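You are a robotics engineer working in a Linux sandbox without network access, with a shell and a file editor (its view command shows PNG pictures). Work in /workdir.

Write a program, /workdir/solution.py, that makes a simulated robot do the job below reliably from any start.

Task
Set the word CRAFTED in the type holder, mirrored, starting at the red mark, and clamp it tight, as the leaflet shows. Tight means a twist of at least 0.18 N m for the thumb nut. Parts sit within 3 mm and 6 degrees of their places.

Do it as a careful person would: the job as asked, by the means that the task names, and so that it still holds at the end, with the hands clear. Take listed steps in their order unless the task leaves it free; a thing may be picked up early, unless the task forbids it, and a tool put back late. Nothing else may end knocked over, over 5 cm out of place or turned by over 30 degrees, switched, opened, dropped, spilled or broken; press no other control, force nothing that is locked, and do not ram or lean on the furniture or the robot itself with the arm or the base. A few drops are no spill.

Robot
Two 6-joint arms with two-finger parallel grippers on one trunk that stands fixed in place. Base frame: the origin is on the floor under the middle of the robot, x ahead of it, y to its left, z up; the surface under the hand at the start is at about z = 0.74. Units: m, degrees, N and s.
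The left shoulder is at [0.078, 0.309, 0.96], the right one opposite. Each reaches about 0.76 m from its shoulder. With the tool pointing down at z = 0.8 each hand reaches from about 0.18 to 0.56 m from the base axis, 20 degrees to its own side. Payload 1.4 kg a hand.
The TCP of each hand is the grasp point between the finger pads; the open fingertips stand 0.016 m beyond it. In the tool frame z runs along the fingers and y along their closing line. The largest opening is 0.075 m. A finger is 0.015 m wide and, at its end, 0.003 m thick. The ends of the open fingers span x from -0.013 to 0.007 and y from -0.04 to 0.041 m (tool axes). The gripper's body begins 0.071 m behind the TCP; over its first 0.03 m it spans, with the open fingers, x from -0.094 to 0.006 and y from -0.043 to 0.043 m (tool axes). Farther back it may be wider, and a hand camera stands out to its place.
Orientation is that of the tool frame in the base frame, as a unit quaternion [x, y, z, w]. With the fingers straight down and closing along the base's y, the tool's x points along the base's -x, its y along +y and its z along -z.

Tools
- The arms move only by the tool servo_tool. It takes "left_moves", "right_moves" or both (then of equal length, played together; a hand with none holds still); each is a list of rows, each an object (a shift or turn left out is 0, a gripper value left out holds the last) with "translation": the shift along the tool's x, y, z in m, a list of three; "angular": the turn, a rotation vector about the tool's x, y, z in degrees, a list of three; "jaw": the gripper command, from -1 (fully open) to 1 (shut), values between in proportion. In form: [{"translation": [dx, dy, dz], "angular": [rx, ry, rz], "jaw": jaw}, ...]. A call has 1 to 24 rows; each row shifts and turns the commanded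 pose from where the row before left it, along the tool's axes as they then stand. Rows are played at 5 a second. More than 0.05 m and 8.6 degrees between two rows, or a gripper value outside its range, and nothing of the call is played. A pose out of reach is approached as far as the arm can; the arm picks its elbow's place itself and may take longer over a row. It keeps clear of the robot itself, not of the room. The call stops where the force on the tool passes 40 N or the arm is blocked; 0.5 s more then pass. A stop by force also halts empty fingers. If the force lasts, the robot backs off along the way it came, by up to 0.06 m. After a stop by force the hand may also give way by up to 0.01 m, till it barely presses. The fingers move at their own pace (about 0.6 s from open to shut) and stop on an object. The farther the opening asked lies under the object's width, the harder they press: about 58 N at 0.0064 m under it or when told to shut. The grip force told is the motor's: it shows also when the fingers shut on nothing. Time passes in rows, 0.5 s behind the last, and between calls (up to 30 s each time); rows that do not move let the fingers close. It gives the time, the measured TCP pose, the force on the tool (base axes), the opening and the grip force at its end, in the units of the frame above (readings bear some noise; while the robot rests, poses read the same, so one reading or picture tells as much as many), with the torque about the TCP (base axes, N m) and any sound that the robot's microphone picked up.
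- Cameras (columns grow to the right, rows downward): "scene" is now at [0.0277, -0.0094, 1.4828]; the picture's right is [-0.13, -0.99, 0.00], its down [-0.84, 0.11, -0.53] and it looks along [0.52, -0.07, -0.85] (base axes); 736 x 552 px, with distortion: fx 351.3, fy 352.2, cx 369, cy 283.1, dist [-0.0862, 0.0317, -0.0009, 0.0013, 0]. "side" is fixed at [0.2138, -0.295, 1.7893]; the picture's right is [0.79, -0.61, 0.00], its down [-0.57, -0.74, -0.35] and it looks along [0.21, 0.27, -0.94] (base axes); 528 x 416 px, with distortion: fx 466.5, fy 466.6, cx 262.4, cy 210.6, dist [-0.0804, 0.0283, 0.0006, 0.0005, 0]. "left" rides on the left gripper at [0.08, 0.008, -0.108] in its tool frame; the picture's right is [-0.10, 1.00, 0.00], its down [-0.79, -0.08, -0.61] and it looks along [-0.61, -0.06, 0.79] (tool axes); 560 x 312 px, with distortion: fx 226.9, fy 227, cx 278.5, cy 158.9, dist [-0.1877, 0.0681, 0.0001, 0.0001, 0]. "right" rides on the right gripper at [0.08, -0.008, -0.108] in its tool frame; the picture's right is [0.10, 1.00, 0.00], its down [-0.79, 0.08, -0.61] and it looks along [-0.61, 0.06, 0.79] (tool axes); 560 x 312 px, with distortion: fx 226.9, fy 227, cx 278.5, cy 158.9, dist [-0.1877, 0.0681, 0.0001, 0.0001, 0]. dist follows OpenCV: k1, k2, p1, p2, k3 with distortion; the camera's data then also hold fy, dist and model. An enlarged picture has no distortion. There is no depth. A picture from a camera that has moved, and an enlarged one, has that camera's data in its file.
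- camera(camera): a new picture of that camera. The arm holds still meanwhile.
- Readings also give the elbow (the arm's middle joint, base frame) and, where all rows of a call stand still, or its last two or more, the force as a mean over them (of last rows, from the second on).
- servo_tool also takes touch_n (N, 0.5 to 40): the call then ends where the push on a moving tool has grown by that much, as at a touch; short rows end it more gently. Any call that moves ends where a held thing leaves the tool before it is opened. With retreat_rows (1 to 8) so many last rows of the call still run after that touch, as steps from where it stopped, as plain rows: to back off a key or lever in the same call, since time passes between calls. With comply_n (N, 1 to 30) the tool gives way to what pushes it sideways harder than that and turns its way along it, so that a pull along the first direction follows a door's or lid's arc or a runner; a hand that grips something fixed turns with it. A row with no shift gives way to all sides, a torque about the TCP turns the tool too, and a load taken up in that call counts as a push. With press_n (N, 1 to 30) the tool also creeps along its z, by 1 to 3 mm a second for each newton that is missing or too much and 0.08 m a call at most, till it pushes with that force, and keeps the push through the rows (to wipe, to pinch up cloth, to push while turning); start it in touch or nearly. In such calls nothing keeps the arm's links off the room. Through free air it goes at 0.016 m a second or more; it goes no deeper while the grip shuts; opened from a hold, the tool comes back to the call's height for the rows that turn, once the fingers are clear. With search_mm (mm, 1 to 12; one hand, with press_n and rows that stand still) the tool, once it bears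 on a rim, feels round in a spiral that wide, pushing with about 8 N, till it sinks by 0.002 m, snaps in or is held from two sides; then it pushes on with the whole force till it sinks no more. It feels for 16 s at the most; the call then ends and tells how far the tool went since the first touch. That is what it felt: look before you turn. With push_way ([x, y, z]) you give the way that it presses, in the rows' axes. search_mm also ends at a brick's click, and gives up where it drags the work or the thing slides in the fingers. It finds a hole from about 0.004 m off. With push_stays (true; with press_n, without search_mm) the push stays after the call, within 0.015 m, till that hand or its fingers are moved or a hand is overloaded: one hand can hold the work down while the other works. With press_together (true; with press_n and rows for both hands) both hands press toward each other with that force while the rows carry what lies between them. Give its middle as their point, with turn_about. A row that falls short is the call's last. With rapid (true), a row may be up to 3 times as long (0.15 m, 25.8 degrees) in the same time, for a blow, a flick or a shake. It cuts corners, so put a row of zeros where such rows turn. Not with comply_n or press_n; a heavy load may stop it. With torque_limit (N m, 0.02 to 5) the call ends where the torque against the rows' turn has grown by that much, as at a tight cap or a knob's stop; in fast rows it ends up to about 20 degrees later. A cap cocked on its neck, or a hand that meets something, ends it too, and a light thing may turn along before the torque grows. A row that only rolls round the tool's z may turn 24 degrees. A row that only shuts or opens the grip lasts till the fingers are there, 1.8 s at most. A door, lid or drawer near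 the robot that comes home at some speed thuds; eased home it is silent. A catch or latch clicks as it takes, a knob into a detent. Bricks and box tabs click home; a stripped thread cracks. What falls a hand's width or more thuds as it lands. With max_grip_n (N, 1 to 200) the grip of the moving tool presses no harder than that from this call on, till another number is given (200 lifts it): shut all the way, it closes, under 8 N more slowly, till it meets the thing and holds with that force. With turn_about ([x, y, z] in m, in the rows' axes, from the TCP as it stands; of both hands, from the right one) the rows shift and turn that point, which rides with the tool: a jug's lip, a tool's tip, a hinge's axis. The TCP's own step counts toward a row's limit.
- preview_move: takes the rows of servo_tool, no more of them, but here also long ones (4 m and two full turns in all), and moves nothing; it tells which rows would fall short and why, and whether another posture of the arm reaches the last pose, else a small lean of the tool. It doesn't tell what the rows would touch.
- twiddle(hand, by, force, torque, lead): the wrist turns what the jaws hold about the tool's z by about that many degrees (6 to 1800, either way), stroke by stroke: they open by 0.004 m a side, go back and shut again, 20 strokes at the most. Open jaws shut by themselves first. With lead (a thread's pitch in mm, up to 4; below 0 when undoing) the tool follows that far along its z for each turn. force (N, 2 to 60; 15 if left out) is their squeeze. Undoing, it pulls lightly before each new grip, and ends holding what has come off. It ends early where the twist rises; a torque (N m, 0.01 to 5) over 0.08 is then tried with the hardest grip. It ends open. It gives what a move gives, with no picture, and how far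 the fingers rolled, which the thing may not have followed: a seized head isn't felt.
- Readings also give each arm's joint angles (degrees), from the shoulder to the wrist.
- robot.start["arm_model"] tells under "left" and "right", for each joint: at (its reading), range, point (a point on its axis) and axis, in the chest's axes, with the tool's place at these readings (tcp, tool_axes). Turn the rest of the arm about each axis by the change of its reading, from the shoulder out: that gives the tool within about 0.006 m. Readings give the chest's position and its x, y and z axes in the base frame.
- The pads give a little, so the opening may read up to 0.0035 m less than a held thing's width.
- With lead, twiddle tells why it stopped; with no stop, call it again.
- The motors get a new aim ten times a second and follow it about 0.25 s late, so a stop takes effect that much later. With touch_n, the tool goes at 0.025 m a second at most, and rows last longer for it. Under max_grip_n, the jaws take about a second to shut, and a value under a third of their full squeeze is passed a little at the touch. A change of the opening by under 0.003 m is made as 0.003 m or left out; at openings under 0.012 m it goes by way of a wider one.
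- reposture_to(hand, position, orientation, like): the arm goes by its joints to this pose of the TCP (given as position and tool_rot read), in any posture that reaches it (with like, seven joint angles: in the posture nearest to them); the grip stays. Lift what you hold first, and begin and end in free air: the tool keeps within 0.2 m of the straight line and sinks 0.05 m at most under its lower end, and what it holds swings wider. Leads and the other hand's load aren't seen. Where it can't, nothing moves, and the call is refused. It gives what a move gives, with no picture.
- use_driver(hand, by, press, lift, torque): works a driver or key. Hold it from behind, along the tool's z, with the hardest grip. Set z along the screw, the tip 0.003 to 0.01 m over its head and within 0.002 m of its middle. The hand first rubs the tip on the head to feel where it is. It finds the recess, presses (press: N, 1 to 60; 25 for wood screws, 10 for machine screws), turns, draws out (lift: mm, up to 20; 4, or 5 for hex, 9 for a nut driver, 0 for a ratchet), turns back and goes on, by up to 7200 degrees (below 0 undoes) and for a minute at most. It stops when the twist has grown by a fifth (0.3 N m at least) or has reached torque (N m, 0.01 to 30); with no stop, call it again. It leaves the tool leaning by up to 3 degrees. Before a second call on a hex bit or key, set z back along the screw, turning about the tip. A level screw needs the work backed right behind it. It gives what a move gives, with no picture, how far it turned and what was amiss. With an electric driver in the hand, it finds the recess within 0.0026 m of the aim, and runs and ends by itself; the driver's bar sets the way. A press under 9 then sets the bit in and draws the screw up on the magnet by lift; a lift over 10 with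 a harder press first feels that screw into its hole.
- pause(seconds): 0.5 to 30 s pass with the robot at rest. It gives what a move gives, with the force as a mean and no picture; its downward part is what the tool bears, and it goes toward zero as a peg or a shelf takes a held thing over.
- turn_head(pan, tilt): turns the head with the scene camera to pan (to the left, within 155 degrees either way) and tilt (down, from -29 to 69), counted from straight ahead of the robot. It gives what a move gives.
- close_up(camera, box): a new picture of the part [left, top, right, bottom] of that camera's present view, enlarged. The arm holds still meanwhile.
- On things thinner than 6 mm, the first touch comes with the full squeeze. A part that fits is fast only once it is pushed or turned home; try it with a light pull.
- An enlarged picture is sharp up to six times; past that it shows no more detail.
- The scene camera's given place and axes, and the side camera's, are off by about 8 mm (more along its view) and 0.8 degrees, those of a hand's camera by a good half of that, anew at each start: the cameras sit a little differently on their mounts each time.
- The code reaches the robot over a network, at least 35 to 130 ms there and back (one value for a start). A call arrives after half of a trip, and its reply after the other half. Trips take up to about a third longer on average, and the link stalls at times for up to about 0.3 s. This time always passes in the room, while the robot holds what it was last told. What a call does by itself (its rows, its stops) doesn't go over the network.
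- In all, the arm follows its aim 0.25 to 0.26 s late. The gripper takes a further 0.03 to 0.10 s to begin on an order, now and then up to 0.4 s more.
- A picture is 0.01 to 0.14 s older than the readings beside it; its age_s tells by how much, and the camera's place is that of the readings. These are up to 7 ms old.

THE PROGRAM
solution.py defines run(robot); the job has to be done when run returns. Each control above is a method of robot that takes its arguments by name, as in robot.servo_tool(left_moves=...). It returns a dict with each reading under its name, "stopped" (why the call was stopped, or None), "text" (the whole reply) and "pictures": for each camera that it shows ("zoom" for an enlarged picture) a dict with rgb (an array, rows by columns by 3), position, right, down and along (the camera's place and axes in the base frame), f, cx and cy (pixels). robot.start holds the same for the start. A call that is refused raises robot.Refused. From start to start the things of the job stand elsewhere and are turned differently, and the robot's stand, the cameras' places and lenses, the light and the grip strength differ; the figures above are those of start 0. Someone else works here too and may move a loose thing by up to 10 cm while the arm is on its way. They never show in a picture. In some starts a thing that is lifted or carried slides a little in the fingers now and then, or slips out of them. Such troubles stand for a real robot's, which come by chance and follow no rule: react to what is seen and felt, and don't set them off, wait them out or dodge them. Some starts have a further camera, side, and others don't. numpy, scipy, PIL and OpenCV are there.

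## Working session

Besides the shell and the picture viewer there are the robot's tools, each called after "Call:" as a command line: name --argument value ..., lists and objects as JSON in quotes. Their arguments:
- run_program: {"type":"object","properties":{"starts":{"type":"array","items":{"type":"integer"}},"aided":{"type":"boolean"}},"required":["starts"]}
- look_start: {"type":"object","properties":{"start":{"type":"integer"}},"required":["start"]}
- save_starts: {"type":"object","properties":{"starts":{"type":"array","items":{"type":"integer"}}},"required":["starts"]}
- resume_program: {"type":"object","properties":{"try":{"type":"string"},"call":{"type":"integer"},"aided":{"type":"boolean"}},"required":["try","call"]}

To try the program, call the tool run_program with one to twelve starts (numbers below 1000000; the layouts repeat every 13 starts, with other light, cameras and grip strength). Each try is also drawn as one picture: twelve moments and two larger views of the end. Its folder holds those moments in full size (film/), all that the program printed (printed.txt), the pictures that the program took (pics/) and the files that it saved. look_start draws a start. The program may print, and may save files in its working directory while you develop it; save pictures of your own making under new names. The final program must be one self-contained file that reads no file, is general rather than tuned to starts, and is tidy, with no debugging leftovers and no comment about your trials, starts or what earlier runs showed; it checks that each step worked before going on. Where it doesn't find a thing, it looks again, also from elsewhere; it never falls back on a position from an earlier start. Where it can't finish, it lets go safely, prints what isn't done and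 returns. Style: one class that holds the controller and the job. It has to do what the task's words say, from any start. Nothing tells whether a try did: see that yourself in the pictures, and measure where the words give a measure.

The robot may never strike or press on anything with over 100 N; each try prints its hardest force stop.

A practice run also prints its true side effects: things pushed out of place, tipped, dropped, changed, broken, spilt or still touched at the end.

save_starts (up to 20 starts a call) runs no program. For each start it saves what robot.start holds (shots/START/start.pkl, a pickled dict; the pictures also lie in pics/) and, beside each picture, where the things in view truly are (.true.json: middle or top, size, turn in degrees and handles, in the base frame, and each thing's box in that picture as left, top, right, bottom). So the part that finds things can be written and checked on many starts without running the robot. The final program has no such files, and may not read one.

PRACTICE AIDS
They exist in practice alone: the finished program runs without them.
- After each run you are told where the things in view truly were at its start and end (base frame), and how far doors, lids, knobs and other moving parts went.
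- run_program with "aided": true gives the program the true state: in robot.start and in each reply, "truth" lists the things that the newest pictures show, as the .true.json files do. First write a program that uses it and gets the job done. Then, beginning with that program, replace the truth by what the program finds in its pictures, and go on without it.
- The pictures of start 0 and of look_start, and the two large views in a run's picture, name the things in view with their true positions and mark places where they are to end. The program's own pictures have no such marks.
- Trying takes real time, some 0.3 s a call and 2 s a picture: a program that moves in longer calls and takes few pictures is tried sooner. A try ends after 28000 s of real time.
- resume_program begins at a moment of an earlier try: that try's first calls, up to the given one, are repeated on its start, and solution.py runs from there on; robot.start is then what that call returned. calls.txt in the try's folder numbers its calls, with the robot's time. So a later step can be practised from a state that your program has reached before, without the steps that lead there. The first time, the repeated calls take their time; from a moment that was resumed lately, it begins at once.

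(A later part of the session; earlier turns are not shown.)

```bash
cd /workdir && ls && wc -l src/*.py && cat mk.sh && cat src/a_geom.py src/b_parts.py
```

```text
__pycache__
all.py
arm.pkl
base0.py
dev.py
exp.py
gl.pkl
he.pkl
kin0.py
m1.py
m2.py
m3.py
m4.py
m5.py
m6.py
m7.py
mk.sh
mont.py
pics
plot.py
runs
shots
solution.py
src
start0
t1.py
t_plan.py
t_survey.py
tru.py
v1.py
v2.py
v3.py
v4.py
v5.py
vw.py
  304 src/a_geom.py
  104 src/b_parts.py
  165 src/c_find.py
  185 src/d_arm.py
  288 src/e_job.py
  181 src/f_survey.py
  100 src/g_plan.py
  129 src/h_hands.py
   96 src/z_dev.py
 1552 total
#!/bin/sh
cat src/[a-y]_*.py src/z_dev.py ${1:-exp.py} > solution.py
python3 -m py_compile solution.py
from functools import cache, lru_cache
from types import SimpleNamespace as Record

import cv2
import numpy as np
from numpy.lib.stride_tricks import sliding_window_view
from scipy.linalg import block_diag
from scipy.ndimage import gaussian_filter1d
from scipy.spatial import ConvexHull
from scipy.spatial.transform import Rotation

MM = 0.001
UP = np.array([0.0, 0.0, 1.0])


# ---------------------------------------------------------------- poses

def pose(p=(0, 0, 0), R=None):
    T = np.eye(4)
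    T[:3, 3] = p
    if R is not None:
        T[:3, :3] = R
    return T


def turn(axis, degrees):
    axis = np.eye(3)["xyz".index(axis)] if isinstance(axis, str) else unit(axis)
    return Rotation.from_rotvec(axis * np.radians(degrees)).as_matrix()


def flat(p, yaw):
    return pose(p, turn("z", yaw))


def inv(T):
    return pose(-T[:3, :3].T @ T[:3, 3], T[:3, :3].T)


def apply(T, points):
    return np.asarray(points, float) @ T[:3, :3].T + T[:3, 3]


def shifted(T, by):
    return pose(by) @ T


def unit(v):
    v = np.asarray(v, float)
    return v / np.maximum(np.linalg.norm(v, axis=-1, keepdims=True), 1e-12)


def wrap(degrees, period=360.0):
    return (degrees + period / 2) % period - period / 2


def heading(v):
    return float(np.degrees(np.arctan2(v[1], v[0])))


def yaw_of(T):
    return heading(T[:3, 0])


def lean_of(T):
    return float(np.degrees(np.arccos(np.clip(T[2, 2], -1, 1))))


def rotvec(R):
    return Rotation.from_matrix(R).as_rotvec()


def gap(A, B):
    """Shift (m) and turn (rad), in the base axes, that lead from pose A to pose B."""
    return np.r_[B[:3, 3] - A[:3, 3], rotvec(B[:3, :3] @ A[:3, :3].T)]


def nudged(T, twist):
    return pose(T[:3, 3] + twist[:3], Rotation.from_rotvec(twist[3:]).as_matrix() @ T[:3, :3])


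def apart(A, B):
    """Distance in the table's plane between two poses or points."""
    a, b = (np.asarray(v)[:2, 3] if np.ndim(v) == 2 else np.asarray(v)[:2] for v in (A, B))
    return float(np.linalg.norm(a - b))


# ---------------------------------------------------------------- shapes

def slab(x0, x1, y0, y1, z):
    return [(x, y, z) for x in (x0, x1) for y in (y0, y1)]


def box(x0, x1, y0, y1, z0, z1):
    return slab(x0, x1, y0, y1, z0) + slab(x0, x1, y0, y1, z1)


def ring(x, y, z, r, n=24):
    return [(x + r * np.cos(a), y + r * np.sin(a), z) for a in np.arange(n) * 2 * np.pi / n]


def loop(points):
    return [(p, q) for p, q in zip(points, list(points[1:]) + [points[0]])]


def planes_of(corners):
    return np.unique(ConvexHull(np.array(corners, float)).equations.round(6), axis=0) * [1, 1, 1, MM]


def shape(solids, marks=(), step=1.0, tones=None, creases=True, veils=()):
    """A rigid thing made of convex solids (corner lists, mm), with points sampled on its edges.

    Marks are further lines on its surface, veils are solids that only hide what lies behind them.
    Solids of one tone show no edge where they are flush.
    """
    lines = []
    for corners in solids:
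        hull = ConvexHull(np.array(corners, float))
        for i, others in enumerate(hull.neighbors):
            for k, j in enumerate(others):
                if i < j and hull.equations[i, :3] @ hull.equations[j, :3] < 0.9999:
                    lines.append((*hull.points[np.delete(hull.simplices[i], k)], False))
    lines += [(np.array(p, float), np.array(q, float), True) for p, q in marks]
    points, tangents, marked = [], [], []
    for p, q, mark in lines:
        n = int(round(np.linalg.norm(q - p) / step + 0.2 * mark))
        points += [p + (q - p) * (i + 0.5) / n for i in range(n)]
        tangents += [unit(q - p)] * n
        marked += [mark] * n
    hulls = [planes_of(corners) for corners in [*solids, *veils]]
    corners = np.concatenate([np.array(c, float) for c in [*solids, *veils]]) * MM
    return Record(hulls=hulls, tones=tones or [0] * len(hulls), corners=corners, creases=creases,
                  points=np.array(points) * MM, tangents=np.array(tangents), marked=np.array(marked))


def joined(parts):
    """One shape out of several (shape, pose) parts."""
    hulls = [planes @ inv(T) for form, T in parts for planes in form.hulls]
    tones = [tone + 10 * k for k, (form, _) in enumerate(parts) for tone in form.tones]
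    columns = zip(*[(apply(T, form.corners), apply(T, form.points), form.tangents @ T[:3, :3].T, form.marked) for form, T in parts])
    corners, points, tangents, marked = map(np.concatenate, columns)
    return Record(hulls=hulls, tones=tones, corners=corners, creases=True, points=points, tangents=tangents, marked=marked)


def cast(form, T, origin, rays, margin=0.0):
    """Distance, surface normal and tone where each ray first meets the shape."""
    origin, rays = apply(inv(T), origin), rays @ T[:3, :3]
    depth, normal, tone = np.full(len(rays), np.inf), np.zeros((len(rays), 3)), np.full(len(rays), -1)
    for planes, colour in zip(form.hulls, form.tones):
        slope = rays @ planes[:, :3].T
        slope[np.abs(slope) < 1e-9] = 1e-9
        t = -(planes[:, :3] @ origin + planes[:, 3] - margin) / slope
        entries = np.where(slope < 0, t, -np.inf)
        enter, leave = entries.max(1), np.where(slope > 0, t, np.inf).min(1)
        hit = (enter < leave) & (enter > 0) & (enter < depth)
        depth[hit], normal[hit], tone[hit] = enter[hit], planes[entries.argmax(1)[hit], :3], colour
    return depth, normal, tone


# ---------------------------------------------------------------- pictures

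def camera_pose(picture):
    axes = np.column_stack([picture[k] for k in ("right", "down", "along")])
    return pose(picture["position"], Rotation.from_matrix(axes).as_matrix())


def view_of(picture, T):
    """An enlarged picture (no distortion) taken from camera pose T."""
    rgb = np.asarray(picture["rgb"], np.float32)
    soft = cv2.GaussianBlur(np.sqrt(rgb + 6), (0, 0), 0.9)
    gx, gy = (cv2.Sobel(soft, cv2.CV_32F, *order, scale=0.125) for order in ((1, 0), (0, 1)))
    grain = float(np.median(np.sqrt((gx ** 2).sum(2))))
    return Record(rgb=rgb, soft=soft, gx=gx, gy=gy, grain=grain, T=T, f=float(picture["f"]),
                  centre=np.array([picture["cx"], picture["cy"]], float), size=np.array(rgb.shape[1::-1]))


def project(view, points):
    local = apply(inv(view.T), points)
    return view.centre + view.f * local[..., :2] / np.maximum(local[..., 2:], 0.01)


def rays_of(view, pixels):
    xy = (np.asarray(pixels, float) - view.centre) / view.f
    return unit(np.concatenate([xy, np.ones_like(xy[..., :1])], -1)) @ view.T[:3, :3].T


def on_plane(view, pixels, z):
    rays = rays_of(view, pixels)
    return view.T[:3, 3] + rays * (z - view.T[2, 3]) / rays[..., 2:]


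def inside(view, pixels, border=2):
    return np.all((pixels > border) & (pixels < view.size - 1 - border), -1)


def sample(image, pixels):
    grid = np.asarray(pixels, np.float32)
    flat_grid = grid.reshape(len(grid), -1, 2)
    values = cv2.remap(image, flat_grid[..., 0], flat_grid[..., 1], cv2.INTER_LINEAR, borderMode=cv2.BORDER_REPLICATE)
    return values.reshape(grid.shape[:-1] + image.shape[2:])


def edge_pixels(view, T, points, tangents):
    """Pixels of a shape's edge points, and the edges' normals in the picture."""
    world = apply(T, points)
    pixels = project(view, world)
    along = unit(project(view, world + 1e-4 * tangents @ T[:3, :3].T) - pixels)
    return world, pixels, along[:, ::-1] * [-1, 1]


def visible_edges(view, form, T, covers=()):
    """Indices of the edge points that show in the view; covers are (shape, pose) pairs that may hide them."""
    world, pixels, normals = edge_pixels(view, T, form.points, form.tangents)
    keep = np.flatnonzero(inside(view, pixels, 4) & (apply(inv(view.T), world)[:, 2] > 0.03))
    eye = view.T[:3, 3]
    pixels, normals, distance = pixels[keep], normals[keep], np.linalg.norm(world[keep] - eye, axis=1)
    straight = rays_of(view, pixels)
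    shows = cast(form, T, eye, straight, -0.03 * MM)[0] > distance - 0.3 * MM
    for other, place in covers:
        shows &= cast(other, place, eye, straight, 0.6 * MM)[0] > distance - 2 * MM
    (d1, n1, t1), (d2, n2, t2) = (cast(form, T, eye, rays_of(view, pixels + s * normals)) for s in (-0.6, 0.6))
    step = np.abs(np.minimum(d1, 9) - np.minimum(d2, 9)) > 1.5 * MM + 6 * distance / view.f
    differs = (t1 != t2) | form.creases & (((n1 * n2).sum(1) < 0.87) & (t1 >= 0) | step)
    return keep[shows & (differs | form.marked[keep])]


def edge_strength(view, pixels, normals):
    """From 0 to 1: how clearly the picture has an edge of that direction at each pixel."""
    gx, gy = sample(view.gx, pixels), sample(view.gy, pixels)
    nx, ny = (normals[:, k].reshape((-1,) + (1,) * (gx.ndim - 1)) for k in (0, 1))
    across, along = ((gx * nx + gy * ny) ** 2).sum(-1), ((gy * nx - gx * ny) ** 2).sum(-1)
    return across / (across + 6 * along + (3.5 * view.grain + 0.04) ** 2) * inside(view, pixels, 1)


def best_shift(view, form, T, covers, reach):
    """Slide the shape's edges over the picture by up to reach (m); gives the score and the moved pose."""
    chosen = visible_edges(view, form, T, covers)
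    if len(chosen) < 12:
        return 0.0, T
    chosen = chosen[::len(chosen) // 250 + 1]
    world, pixels, normals = edge_pixels(view, T, form.points[chosen], form.tangents[chosen])
    scale = np.median(apply(inv(view.T), world)[:, 2]) / view.f
    radius = reach / scale
    offsets = np.linspace(-radius, radius, 2 * min(int(radius / 1.5) + 1, 40) + 1)
    grid = np.stack(np.meshgrid(offsets, offsets), -1)
    score = edge_strength(view, pixels[:, None, None] + grid, normals).mean(0)
    score = cv2.GaussianBlur(score.astype(np.float32), (0, 0), 0.8) * (1 - 0.08 * (grid ** 2).sum(-1) / radius ** 2)
    best = np.unravel_index(score.argmax(), score.shape)
    return float(score[best]), shifted(T, view.T[:3, :2] @ grid[best] * scale)


def edge_offsets(view, pixels, normals, reach):
    """For each edge point, how far along its normal the picture's edge lies, and how clear it is."""
    steps = np.arange(-reach - 1, reach + 1.1, 0.5)
    along = normals[:, ::-1] * [1, -1]
    line = pixels[:, None] + normals[:, None] * steps[:, None]
    profile = sum(sample(view.soft, line + k * along[:, None]) for k in (-2, 0, 2)) / 3
    slope = np.linalg.norm(gaussian_filter1d(profile, 0.8, axis=1, order=1, mode="nearest"), axis=2) * 2
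    clear = slope ** 2 / (slope ** 2 + (2.5 * view.grain + 0.03) ** 2)
    peak = (slope[:, 1:-1] >= slope[:, :-2]) & (slope[:, 1:-1] > slope[:, 2:])
    merit = peak * (clear * slope ** 0.3)[:, 1:-1] * np.exp(-0.5 * (steps[1:-1] / (0.6 * reach)) ** 2)
    rows, best = np.arange(len(pixels)), merit.argmax(1) + 1
    before, at, after = (slope[rows, best + k] for k in (-1, 0, 1))
    fine = np.clip(0.5 * (before - after) / np.minimum(before - 2 * at + after, -1e-9), -1, 1)
    return steps[best] + 0.5 * fine, clear[rows, best] * (merit.max(1) > 0)


def refine(sights, T, prior, spread, covers=(), reaches=(8, 6, 4, 3, 2, 2)):
    """Fit a rigid group to the edges in pictures; each sight is a view and its (shape, pose in the group) parts.

    prior is the expected pose and spread its uncertainty: a 6 x 6 covariance of gap(prior, T).
    """
    stiffness = np.linalg.inv(spread)
    support, count, information = 0.0, 0, stiffness
    for round_, reach in enumerate(reaches):
        if round_ % 3 == 0:
            chosen = [(view, form, place, visible_edges(view, form, T @ place, list(covers) + [
                (other, T @ at) for other, at in parts if at is not place])) for view, parts in sights for form, place in parts]
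        rows, offsets, weights = [], [], []
        for view, form, place, index in chosen:
            if len(index):
                world, pixels, normals = edge_pixels(view, T @ place, form.points[index], form.tangents[index])
                offset, clear = edge_offsets(view, pixels, normals, reach)
                depth = apply(inv(view.T), world)[:, 2:]
                pull = np.c_[normals * view.f, -((pixels - view.centre) * normals).sum(1)] / depth @ view.T[:3, :3].T
                rows.append(np.c_[pull, np.cross(world - T[:3, 3], pull)])
                offsets.append(offset)
                weights.append(clear)
        if not rows:
            break
        J, offset, clear = np.concatenate(rows), np.concatenate(offsets), np.concatenate(weights)
        twist, back = np.zeros(6), gap(T, prior)
        for scale in (1.0, 0.6, 0.4, 0.3, 0.3):
            weight = clear / (1 + ((offset - J @ twist) / (scale * reach)) ** 2) ** 2
            weight *= min(1.0, 150 / len(offset)) / (0.35 * reach) ** 2
            information = J.T @ (J * weight[:, None]) + stiffness
            twist = np.linalg.solve(information, J.T @ (weight * offset) + stiffness @ back)
        T = nudged(T, twist)
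        support, count = float((clear * np.exp(-0.5 * ((offset - J @ twist) / 0.8) ** 2)).mean()), len(offset)
    return Record(T=T, support=support, count=count, spread=np.linalg.inv(information))


def spread_of(shift, degrees):
    """Covariance of a pose from its uncertainty in place (m) and in turn, each one number or one for each base axis."""
    return np.diag(np.r_[np.broadcast_to(shift, 3), np.radians(np.broadcast_to(degrees, 3))] ** 2)


# ---------------------------------------------------------------- the parts (mm)

TABLE = 0.74
BOARD = 0.006
WORD = "CRAFTED"
SPACER = "spacer"
ROW = [*WORD, SPACER]
WIDTHS = {"C": 14.7, "R": 15.1, "A": 16.7, "F": 12.1, "T": 14.3, "E": 12.6, "D": 15.8, "P": 13.4, "G": 16.1,
          SPACER: 12.0, "brass": 14.5}
SLOT_END, SLOT_FLOOR, HOLDER_TOP, STUD_AT, STUD_TOP = 58.1, 10.0, 22.0, 97.3, 36.0
PLATE_TOP, THREAD_START, NUT_HEIGHT, PITCH = 26.0, 31.5, 11.0, 1.0


def bend(x, y, rx, ry, start, end, n=9):
    """Points on a slightly squared ellipse."""
    angles = np.radians(np.linspace(start, end, n))
    c, s = np.cos(angles), np.sin(angles)
    r = (np.abs(c) ** 2.25 + np.abs(s) ** 2.25) ** (-1 / 2.25)
    return list(zip(x + rx * r * c, y + ry * r * s))


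def glyph_outlines():
    """The raised faces as they look from above: mirrored. Outlines run anticlockwise, holes clockwise."""
    return {
        "C": [bend(-0.1, 0, 6.2, 6.4, -155, 151, 24) + bend(-0.3, 0, 3.5, 4.3, 146, -150, 18)],
        "G": [bend(0, 0, 7, 6.4, -145, 154, 24) + bend(-0.1, 0, 4.1, 4.3, 150, -135, 18)
              + [(-4.1, -1.8), (-0.6, -1.8), (-0.6, 0.3), (-6.8, 0.3), (-6.8, -3.7)]],
        "R": [[(6.35, -6.3), (6.35, 6.3)] + bend(-1, 2.6, 4.7, 3.7, 90, 248) + [(-6.3, -6.3), (-3, -6.3), (0.3, -1.45), (3.45, -1.45), (3.45, -6.3)],
              [(3.45, 4.15), (3.45, 0.6)] + bend(-0.3, 2.4, 2.4, 1.78, 270, 90, 7)],
        "P": [[(5.5, -6.3), (5.5, 6.3)] + bend(-0.6, 2.22, 4.9, 4.08, 90, 270) + [(2.65, -1.85), (2.65, -6.3)],
              [(2.65, 4.2), (2.65, 0.2)] + bend(-0.1, 2.2, 2.6, 2, 270, 90, 7)],
        "D": [[(6.7, -6.3), (6.7, 6.3)] + bend(0.9, 0, 7.6, 6.3, 90, 270, 13),
              [(3.85, 4.2), (3.85, -4.2)] + bend(0.9, 0, 4.6, 4.2, 270, 90, 11)],
        "A": [[(7.1, -6.3), (1.7, 6.3), (-1.7, 6.3), (-7.1, -6.3), (-4.2, -6.3), (-2.95, -3.1), (2.95, -3.1), (4.2, -6.3)],
              [(2.2, -1.1), (-2.2, -1.1), (0, 4.3)]],
        "F": [[(4.9, -6.3), (4.9, 6.3), (-4.9, 6.3), (-4.9, 4.2), (2.05, 4.2), (2.05, 0.4), (-4.7, 0.4), (-4.7, -1.7), (2.05, -1.7), (2.05, -6.3)]],
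        "E": [[(5.15, -6.3), (5.15, 6.3), (-4.8, 6.3), (-4.8, 4.2), (2.45, 4.2), (2.45, 1.15), (-4.3, 1.15), (-4.3, -0.95), (2.45, -0.95),
               (2.45, -4.2), (-5.15, -4.2), (-5.15, -6.3)]],
        "T": [[(1.45, -6.3), (1.45, 4.2), (5.9, 4.2), (5.9, 6.3), (-5.9, 6.3), (-5.9, 4.2), (-1.45, 4.2), (-1.45, -6.3)]],
    }


GLYPHS = glyph_outlines()


def height_of(name):
    return 25.0 if name == SPACER else 30.0


@cache
def piece_shape(name):
    """A letter or the spacer: x along the row, y away from the reader, z up from its foot."""
    x, top = WIDTHS[name] / 2, 25.0 if name == SPACER else 27.0
    foot = slab(1 - x, x - 1, -9, 9, 0) + box(-x, x, -10, 10, 1, 12)
    body = box(-x, x, -8, 8, 12, top - 0.8) + slab(0.8 - x, x - 0.8, -7.2, 7.2, top)
    outlines = GLYPHS.get(name, [])
    marks = [line for outline in outlines for line in loop([(u, v, 30) for u, v in outline])]
    veils = [] if name == SPACER else [box(1.4 - x, x - 1.4, -6.2, 6.2, top, 29.6)]
    return shape([foot, body], marks, 0.7, veils=veils)


@cache
def holder_shape():
    """x runs along the slot towards the red mark."""
    solids = [box(-114.7, 114.7, -30, 30, 2, SLOT_FLOOR)]
    for s in (-1, 1):
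        section = ((10.3, SLOT_FLOOR), (10.3, HOLDER_TOP - 1), (11.3, HOLDER_TOP), (30, HOLDER_TOP), (30, SLOT_FLOOR))
        solids += [box(s * SLOT_END, s * 114.7, -30, 30, SLOT_FLOOR, HOLDER_TOP),
                   [(x, s * y, z) for x in (-SLOT_END, SLOT_END) for y, z in section]]
    studs = [ring(x, 0, HOLDER_TOP, 3, 16) + ring(x, 0, STUD_TOP - 0.6, 3, 16) + ring(x, 0, STUD_TOP, 2.4, 16) for x in (-STUD_AT, STUD_AT)]
    return shape(solids + studs + [box(44, 62, -32, -20.6, 2, 23)], step=1.5, tones=[0] * 5 + [1, 1, 2])


@cache
def plate_shape():
    solids = [box(-58.9, 58.9, s * 8.85, s * 19, 0.15, 3.85) for s in (-1, 1)]
    outline = [(58.9, -19), (58.9, 19)] + bend(106.7, 13.5, 5.5, 5.5, 0, 90, 5) + bend(106.7, -13.5, 5.5, 5.5, -90, 0, 5)
    solids += [[(s * x, y, z) for x, y in outline for z in (0.15, 3.85)] for s in (-1, 1)]
    return shape(solids, loop(ring(STUD_AT, 0, 3.9, 3.4, 20)) + loop(ring(-STUD_AT, 0, 3.9, 3.4, 20)), 1.5)


@cache
def nut_shape():
    rings = [ring(0, 0, z, r, 48) for z, r in ((0, 12.5), (0.5, 13), (NUT_HEIGHT - 0.5, 13), (NUT_HEIGHT, 12.5))]
    return shape([sum(rings, [])], loop(ring(0, 0, NUT_HEIGHT, 3.2, 20)))


@lru_cache(64)
def finger_shape(opening):
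    """Both fingers in the tool frame; only their outline near the tips is used for fitting."""
    solids = []
    for s in (-1, 1):
        def section(x, z, inner, outer):
            return [(x, s * (opening / 2 + y), z) for y in (inner, outer)]
        tip = section(4.8, 15, 0.1, 3.1) + section(0, 16.5, 0.1, 3.1) + section(-9.8, 11.65, 0.1, 3.1)
        middle = section(-28.6, -13.7, 0.35, 7.5) + section(6.5, -13.7, 0.35, 7.5)
        root = section(6.5, -30, 4.3, 14.5) + section(-50, -30, 4.3, 14.5)
        solids += [tip + middle, middle + root, root + section(6.5, -71, 5, 25) + section(-90, -71, 5, 25)]
    form = shape(solids, step=0.7, creases=False)
    near = form.points[:, 2] > -29 * MM
    form.points, form.tangents, form.marked = form.points[near], form.tangents[near], form.marked[near]
    return form
```

```bash
cd /workdir && cat src/c_find.py src/d_arm.py
```

```text
# ---------------------------------------------------------------- finding things in the head's pictures

PATCH = 0.5 * MM
FACE_ANGLES = np.arange(0, 360, 6)
STANCES = {"upright": np.eye(3), "side": turn("y", 90), "front": turn("y", 98) @ turn("z", 90), "head": turn("y", 180)}
LYING = ("side", "front")


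def thing(name, form, T, stance="upright", doubt=None):
    """Something in the room; doubt is the covariance of its pose."""
    doubt = spread_of([0.0015, 0.0015, 0.0007], [0.2, 0.2, 2.5]) if doubt is None else doubt
    return Record(identity=object(), name=name, form=form, T=T, stance=stance, doubt=doubt)


def block(name, outline, height, slant=(0, 0)):
    """An obstacle over an outline on the table (m); its top may be shifted by slant."""
    corners = [(*(p + np.multiply(k, slant)), TABLE + k * height) for p in outline for k in (0, 1)]
    corners = np.array(corners) / MM
    return thing(name, Record(hulls=[planes_of(corners)], tones=[0], corners=corners * MM), pose())


def middle_of(item):
    corners = item.form.corners
    return apply(item.T, (corners.min(0) + corners.max(0)) / 2)


def resting(form, stance, place, yaw, ground):
    """The pose of a shape that rests on the ground with its middle over place."""
    R = turn("z", yaw) @ stance
    middle = R @ (form.corners.min(0) + form.corners.max(0)) / 2
    return pose([place[0] - middle[0], place[1] - middle[1], ground - (form.corners @ R[2]).min()], R)


def materials(view, cloth):
    """Masks of what the picture shows, told by each pixel's colour beside that of the table's cloth."""
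    level = np.log(cv2.GaussianBlur(view.rgb, (0, 0), 0.7) + 4) - np.log(cloth + 4)
    warm, cold = level[..., 0] - level[..., 1], level[..., 2] - level[..., 1]
    red = (warm > 0.65) & (cold > -0.35)
    return Record(green=(warm < 0.09) & (np.abs(cold) < 0.09), red=red, brass=(cold < -0.42) & ~red,
                  wood=(warm > 0.2) & (cold < -0.04) & (cold > -0.42) & ~red,
                  grey=(warm + cold > 0.15) & (cold > 0.03) & ~red, light=level[..., 1])


def morph(mask, operation, size):
    return cv2.morphologyEx(mask.astype(np.uint8), operation, cv2.getStructuringElement(cv2.MORPH_ELLIPSE, (size, size))) > 0


def blobs(mask, least=1):
    """The pixel lists of a mask's connected parts, the largest first."""
    count, labels, stats, _ = cv2.connectedComponentsWithStats(mask.astype(np.uint8))
    order = sorted(range(1, count), key=lambda k: -stats[k, 4])
    return [np.argwhere(labels == k)[:, ::-1].astype(float) for k in order if stats[k, 4] >= least]


def filled(view, pixels, margin=0):
    """The mask of the convex hull of some pixels, widened by margin."""
    mask = np.zeros(view.rgb.shape[:2], np.uint8)
    cv2.fillConvexPoly(mask, cv2.convexHull(np.round(np.clip(pixels, -9000, 9000)).astype(np.int32)), 1)
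    return morph(mask, cv2.MORPH_DILATE, 2 * margin + 1)


def silhouette(view, item, margin=0):
    return filled(view, project(view, apply(item.T, item.form.corners)), margin)


def oblong(view, pixels, z):
    """Middle, direction of the long side, length and corners of the rectangle around pixels at height z."""
    rectangle = cv2.minAreaRect((on_plane(view, pixels, z)[:, :2] / MM).astype(np.float32))
    middle, (a, b), angle = rectangle
    return Record(middle=np.array(middle) * MM, yaw=angle + 90 * (b > a), length=max(a, b) * MM, width=min(a, b) * MM,
                  corners=cv2.boxPoints(rectangle).astype(float) * MM)


def fit(view, form, T, spread, covers=(), reach=0.0, reaches=(5, 4, 3, 2, 2)):
    """Fit one shape to one picture, after a search within reach (m) if one is given."""
    start = best_shift(view, form, T, covers, reach)[1] if reach else T
    return refine([(view, [(form, pose())])], start, T, spread, covers, reaches)


def slopes(image):
    return np.stack([cv2.Sobel(image, cv2.CV_32F, *order, scale=0.125) for order in ((1, 0), (0, 1))])


@cache
def face_patterns():
    """The brightness slopes of each letter's face at each angle, as rows of unit length."""
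    rows = []
    for outlines in GLYPHS.values():
        for angle in FACE_ANGLES:
            mask = np.zeros((160, 160), np.uint8)
            corners = [np.array(outline) * MM @ turn("z", angle)[:2, :2].T * 4 / PATCH + 79.5 for outline in outlines]
            cv2.fillPoly(mask, [np.round(16 * c).astype(np.int32) for c in corners], 255, shift=4)
            face = cv2.resize(mask, (40, 40), interpolation=cv2.INTER_AREA).astype(np.float32)
            rows.append(unit(slopes(cv2.GaussianBlur(face, (0, 0), 0.8)).ravel()))
    return np.array(rows, np.float32)


def read_faces(view, place, z, reach):
    """Each letter's best match to a face at height z within reach of a place: its score, middle and yaw."""
    n = int(reach / PATCH)
    steps = (np.arange(-n - 20, n + 20) + 0.5) * PATCH
    x, y = np.meshgrid(place[0] + steps, place[1] + steps)
    soft = sample(view.soft, project(view, np.stack([x, y, np.full_like(x, z)], -1)))
    slope = slopes(soft[..., 1] - 0.3 * soft[..., 2])
    slope /= np.sqrt((slope ** 2).sum(0) + 0.25 ** 2)
    windows = sliding_window_view(slope, (2, 40, 40)).reshape((2 * n + 1) ** 2, -1)
    scores = (face_patterns() @ windows.T).reshape(len(GLYPHS), len(FACE_ANGLES), 2 * n + 1, 2 * n + 1) / 20
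    matches = {}
    for name, score in zip(GLYPHS, scores):
        angle, row, column = np.unravel_index(score.argmax(), score.shape)
        matches[name] = Record(name=name, score=float(score.max()), yaw=FACE_ANGLES[angle],
                               place=np.array(place[:2]) + (np.array([column, row]) - n) * PATCH)
    return matches


def locate(view, form, T, spread, covers, reach, axis=UP):
    """The best fit of a shape near pose T; where the first try is poor, it is tried turned about an axis, nearer and farther."""
    size = np.ptp(form.corners, axis=0).max()
    swing, depth = min(np.degrees(0.006 / size), 10), unit(T[:3, 3] - view.T[:3, 3]) * reach / 3
    best = None
    for angle, nearer in ((0, 0), (1, 0), (-1, 0), (0, 1), (0, -1), (2, 0), (-2, 0), (1, 1), (-1, 1), (1, -1), (-1, -1)):
        start = nudged(T, np.r_[depth * nearer, np.radians(swing * angle) * np.asarray(axis)])
        start = best_shift(view, form, start, covers, reach)[1]
        found = refine([(view, [(form, pose())])], start, T, spread, covers, (9, 8, 6, 5, 4, 3, 2, 2))
        if best is None or found.support > best.support:
            best = found
        if best.support > 0.66:
            break
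    return best


def cloth_colour(view):
    """The colour of the table's cloth: the median of the greenest pixels."""
    rgb = cv2.GaussianBlur(view.rgb, (0, 0), 2)[::3, ::3].reshape(-1, 3)
    green = np.log((rgb[:, 1] + 4) ** 2 / (rgb[:, 0] + 4) ** 1.5 / (rgb[:, 2] + 4) ** 0.5)
    tint = np.log(rgb[:, 2] + 4) - np.log(rgb[:, 1] + 4)
    chosen = green > np.quantile(green, 0.85) - 0.04
    return np.median(rgb[chosen & (np.abs(tint - np.median(tint[chosen])) < 0.1)], 0)


def sight_of(view, closer):
    """A wide view sorted into materials, with the part of the table that is yet to be explained; closer takes a close view of a point."""
    seen = materials(view, cloth_colour(view))
    table = morph(filled(view, blobs(morph(seen.green, cv2.MORPH_OPEN, 5))[0]), cv2.MORPH_ERODE, 9)
    table &= on_plane(view, np.indices(table.shape)[::-1].transpose(1, 2, 0), TABLE)[..., 0] > 0.25
    return Record(view=view, materials=seen, table=table, free=table.copy(), closer=closer, close_views=[])


def close_view(sight, point):
    """A close view that shows the point well inside; a new one is only taken if none does."""
    for view in sight.close_views:
        if inside(view, project(view, point), 0.035 * view.f / np.linalg.norm(point - view.T[:3, 3])):
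            return view
    sight.close_views.append(sight.closer(point))
    return sight.close_views[-1]


def differences(before, view):
    """Where a view differs from an earlier one of the same camera pose."""
    if before is None:
        return np.ones(view.rgb.shape[:2], bool)
    change = cv2.GaussianBlur(np.log(view.rgb + 12) - np.log(before.rgb + 12), (0, 0), 1.0)
    return np.abs(change - np.median(change, (0, 1))).max(2) > 0.11


# ---------------------------------------------------------------- the arms
# Joints, in degrees: swing, shoulder, elbow, wrist pitch, wrist side, roll.

ARM_BASES = {"left": (0.06, 0.3, 0), "right": (0.06, -0.3, 0)}
SHOULDER_OUT, UPPER_ARM, FOREARM, WRIST, HAND, HAND_OFFSET = 0.02, 0.264, 0.2523, 0.074, 0.1663, 0.044
ELBOW_CROOK = np.radians(13.76)
DOWN = np.diag([-1.0, 1.0, -1.0])

# Friction and play make a joint's end place depend on the way it came, so exact moves always end in these directions.
APPROACH = np.array([-1, 1, 1, -1, 1, 1])
BACK_OFF = np.array([1.3, 0, 1.5, 0, 1.8, 1.6])
LAG_ON, LAG_BACK = np.array([0.42, 1.5, 0.65, 1.25, 1.2, 0.82]), np.array([0.43, 1.9, 1.25, 1.35, 1.2, 0.9])
PLAY = np.array([0.185, 0, 0, 0, 0.175, 0.12])

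# An arm's error: six joint offsets, a shift of its base, and a twist of the tool that holds only near the present posture.
LOCAL_DOUBT = spread_of(0.0025, 0.7)
ARM_DOUBT = block_diag(np.diag([2.0, 2, 2, 2.5, 2.5, 2]) ** 2, np.eye(3) * 0.01 ** 2, LOCAL_DOUBT)


def fk(base, q):
    swing, shoulder, elbow, wrist, side, roll = np.radians(q)
    out, left = np.array([np.cos(swing), np.sin(swing), 0]), np.array([-np.sin(swing), np.cos(swing), 0])
    fore, pitch = shoulder + elbow - ELBOW_CROOK, shoulder + elbow + wrist - np.pi / 2
    ahead, under = np.cos(pitch) * out - np.sin(pitch) * UP, -np.sin(pitch) * out - np.cos(pitch) * UP
    centre = (base + (SHOULDER_OUT + UPPER_ARM * np.sin(shoulder) + FOREARM * np.sin(fore)) * out
              + (UPPER_ARM * np.cos(shoulder) + FOREARM * np.cos(fore)) * UP + WRIST * ahead)
    z, y0 = np.cos(side) * ahead + np.sin(side) * left, np.cos(side) * left - np.sin(side) * ahead
    x, y = np.cos(roll) * under + np.sin(roll) * y0, np.cos(roll) * y0 - np.sin(roll) * under
    return pose(centre + HAND * z + HAND_OFFSET * x, np.column_stack([x, y, z]))


def ik(base, T):
    """Joints for a pose or an array of poses; out of reach, the elbow comes out straight."""
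    x, z = T[..., :3, 0], T[..., :3, 2]
    centre = T[..., :3, 3] - HAND * z - HAND_OFFSET * x - base
    swing = np.arctan2(centre[..., 1], centre[..., 0])
    out = np.stack([np.cos(swing), np.sin(swing), 0 * swing], -1)
    side = np.arcsin(np.clip((z * np.cross(UP, out)).sum(-1), -1, 1))
    pitch = np.arctan2(-z[..., 2], (z * out).sum(-1))
    r = np.hypot(centre[..., 0], centre[..., 1]) - SHOULDER_OUT - WRIST * np.cos(pitch)
    h = centre[..., 2] + WRIST * np.sin(pitch)
    fold = np.arccos(np.clip((r * r + h * h - UPPER_ARM ** 2 - FOREARM ** 2) / (2 * UPPER_ARM * FOREARM), -1, 1))
    shoulder = np.arctan2(r, h) - np.arctan2(FOREARM * np.sin(fold), UPPER_ARM + FOREARM * np.cos(fold))
    elbow = fold + ELBOW_CROOK
    under = -np.sin(pitch)[..., None] * out - np.cos(pitch)[..., None] * UP
    roll = np.arctan2((np.cross(under, x) * z).sum(-1), (under * x).sum(-1))
    return np.degrees(np.stack([swing, shoulder, elbow, pitch - shoulder - elbow + np.pi / 2, side, roll], -1))


def jacobian(base, q):
    """The tool's twist for a degree of each joint."""
    T = fk(base, q)
    return np.column_stack([gap(T, fk(base, q + 0.01 * joint)) / 0.01 for joint in np.eye(6)])


def lifted(base, q, rise):
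    """Joints that put the TCP straight above where q has it, by the shoulder and the wrist alone."""
    q = np.array(q, float)
    goal = fk(base, q)[:3, 3] + rise * UP
    for _ in range(3):
        at = fk(base, q)[:3, 3]
        moves = np.column_stack([fk(base, q + np.eye(6)[k])[:3, 3] - at for k in (1, 3)])
        q[[1, 3]] += np.linalg.lstsq(moves, goal - at, rcond=None)[0]
    q[3] = np.clip(q[3], -84, 84)
    return q


def strain(q):
    """A cost that grows as joints near their limits, and is infinite where they leave no room to work."""
    q = np.asarray(q)
    room = np.stack([q[..., 2] - 26, 150 - q[..., 2], 79 - np.abs(q[..., 3]), 78 - np.abs(q[..., 4]),
                     112 - np.abs(q[..., 5]), q[..., 1] + 25, 75 - np.abs(q[..., 0])], -1)
    cost = np.maximum(1 - room / [25, 10, 10, 15, 15, 10, 10], 0) ** 2 @ [3.5, 1, 1, 1, 1, 1, 1]
    return np.where(room.min(-1) < 0, np.inf, cost)


def between(a, b, count):
    return [a + (b - a) * (i + 1) / count for i in range(count)]


def rows_between(A, B, extra):
    """Rows of servo_tool that lead from pose A to pose B."""
    spin, shift = rotvec(A[:3, :3].T @ B[:3, :3]), B[:3, 3] - A[:3, 3]
    n = int(max(np.linalg.norm(shift) / 0.048, np.degrees(np.linalg.norm(spin)) / 8.4)) + 1
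    frames = [A[:3, :3] @ Rotation.from_rotvec(spin * i / n).as_matrix() for i in range(n)]
    return [{"translation": (R.T @ shift / n).tolist(), "angular": np.degrees(spin / n).tolist(), **extra} for R in frames]


def jaw_for(opening):
    return float(np.clip(1 - opening / 0.038, -1, 1))


@lru_cache(1024)
def hand_turn(yaw, tilt):
    """The tool's axes with its closing line level: pointing down, tipped by tilt towards the heading yaw."""
    return turn("z", yaw) @ turn("y", -tilt) @ DOWN


def finger_face(step):
    """Points (x, z in mm) that fill the side view of a finger up to the gripper's body."""
    outline = np.array([(6.5, -71), (6.5, 8), (4.8, 15), (0, 16.5), (-9.8, 11.65), (-28.6, -13.7), (-94, -71)], np.float32)
    rim = [p + (q - p) * k for p, q in loop(outline) for k in np.arange(0, 1, step / np.linalg.norm(q - p))]
    grid = [(x, z) for x in np.arange(-30, 7, step) for z in np.arange(-14, 16, step)]
    return np.array(rim + [p for p in grid if cv2.pointPolygonTest(outline, p, False) > 0], float)


PAD = finger_face(1.0) * MM


@lru_cache(64)
def hand_points(opening_mm):
    """Points on the fingers, and on the gripper's body and the camera, in the tool frame."""
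    face = finger_face(5.0)
    thickness = np.interp(face[:, 1], [-54, -30, -13.7, 16.5], [24.5, 14.5, 7.5, 3.1])
    fingers = [np.column_stack([face[:, 0], s * (opening_mm / 2 + k * thickness), face[:, 1]]) for s in (-1, 1) for k in (0, 1)]
    body = [(x, y, z) for x, z in ((-94, -71), (-94, -101), (6, -71)) for y in range(-44, 45, 11)]
    camera = [(x, y, z) for x, z in ((69, -116), (80, -108), (91, -99), (100, -110), (108, -122)) for y in range(-24, 25, 12)]
    wrist = [point for z in (-140, -200) for point in ring(-44, 0, z, 40, 8)]
    return np.concatenate(fingers) * MM, np.array(body + camera + wrist) * MM


def clearance(points, obstacles):
    """The least distance from each set of points (last axis but one) to the obstacles, up to 0.03 m."""
    low, high = points.min(-2), points.max(-2)
    least = np.full(points.shape[:-2], 0.03)
    for item in obstacles:
        corners = apply(item.T, item.form.corners)
        near = np.all((low < corners.max(0) + 0.03) & (high > corners.min(0) - 0.03), -1)
        local = apply(inv(item.T), points[near])
        close = np.all((local > item.form.corners.min(0) - 0.03) & (local < item.form.corners.max(0) + 0.03), -1)
        distance = np.full(close.shape, 0.03)
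        distance[close] = np.min([(local[close] @ planes[:, :3].T + planes[:, 3]).max(-1) for planes in item.form.hulls], 0)
        least[near] = np.minimum(least[near], distance.min(-1))
    return least


def grip_pose(place, yaw, tilt, low, high, front=None, back=None):
    """The tool's pose with the fingertips down to height low on a thing that reaches up to high.

    What the pads cover is centred over place; or, along the heading, it ends at front or begins at back from there.
    """
    R = hand_turn(0, tilt)
    ahead, up = PAD @ R[0, [0, 2]], PAD @ R[2, [0, 2]]
    covered = ahead[up - up.min() < high - low]
    shift = front - covered.max() if front is not None else back - covered.min() if back is not None else -covered.mean()
    return flat([place[0], place[1], low - up.min()], yaw) @ pose([shift, 0, 0], R)


def bearing(item):
    """The heading that a thing's grips are counted from: towards its head if it lies, else its x."""
    return heading(item.T[:3, 2]) if item.stance in LYING else yaw_of(item.T)


def grip_on(item, swivel, tilt):
    """The tool's pose on a thing. Along the row, the pads stay clear of a piece's side that meets its neighbour."""
    corners, yaw = apply(item.T, item.form.corners), bearing(item) + swivel
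    foot, top = corners[:, 2].min(), corners[:, 2].max()
    if item.stance in LYING:
        edge = {0: {"back": 0.0135}, 180: {"front": -0.0135}}.get(swivel)
        return grip_pose(item.T[:3, 3] if edge else middle_of(item), yaw, tilt, foot + 0.0035, top, **edge or {})
    if item.name not in WIDTHS:
        return grip_pose(middle_of(item), yaw, tilt, foot + (0.002 if item.name == "nut" else -0.0025), top)
    side = (WIDTHS[item.name] / 2 - 1) * MM
    edge = {0: {"front": side}, 180: {"back": -side}}.get(swivel, {})
    return grip_pose(middle_of(item), yaw, tilt, foot + np.interp(tilt, [45, 55], [0.0143, 0.0193]), min(top, foot + 0.027), **edge)


def width_across(item, tool):
    """The least and the greatest width that the jaws may find on a thing."""
    corners = item.form.corners
    if item.name in WIDTHS:
        corners = corners[corners[:, 2] > 0.0125] if abs(item.T[:3, 2] @ tool[:3, 1]) < 0.1 else corners
    span = np.ptp(apply(item.T, corners) @ tool[:3, 1])
    square = item.name == "nut" or np.abs(item.T[:3, :3].T @ tool[:3, 1]).max() > 0.985
    doubt = 0.0025 * (item.name == "brass")
    return (span if square else 0.012) - doubt, span + doubt


def set_down_pose(form, hold, place, yaw, tilt):
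    """The tool's pose that rests a held shape on the table at a place."""
    tool = pose(R=hand_turn(yaw, tilt))
    corners = apply(tool @ hold, form.corners)
    return shifted(tool, [*(place - corners.mean(0)[:2]), TABLE - corners[:, 2].min()])
```

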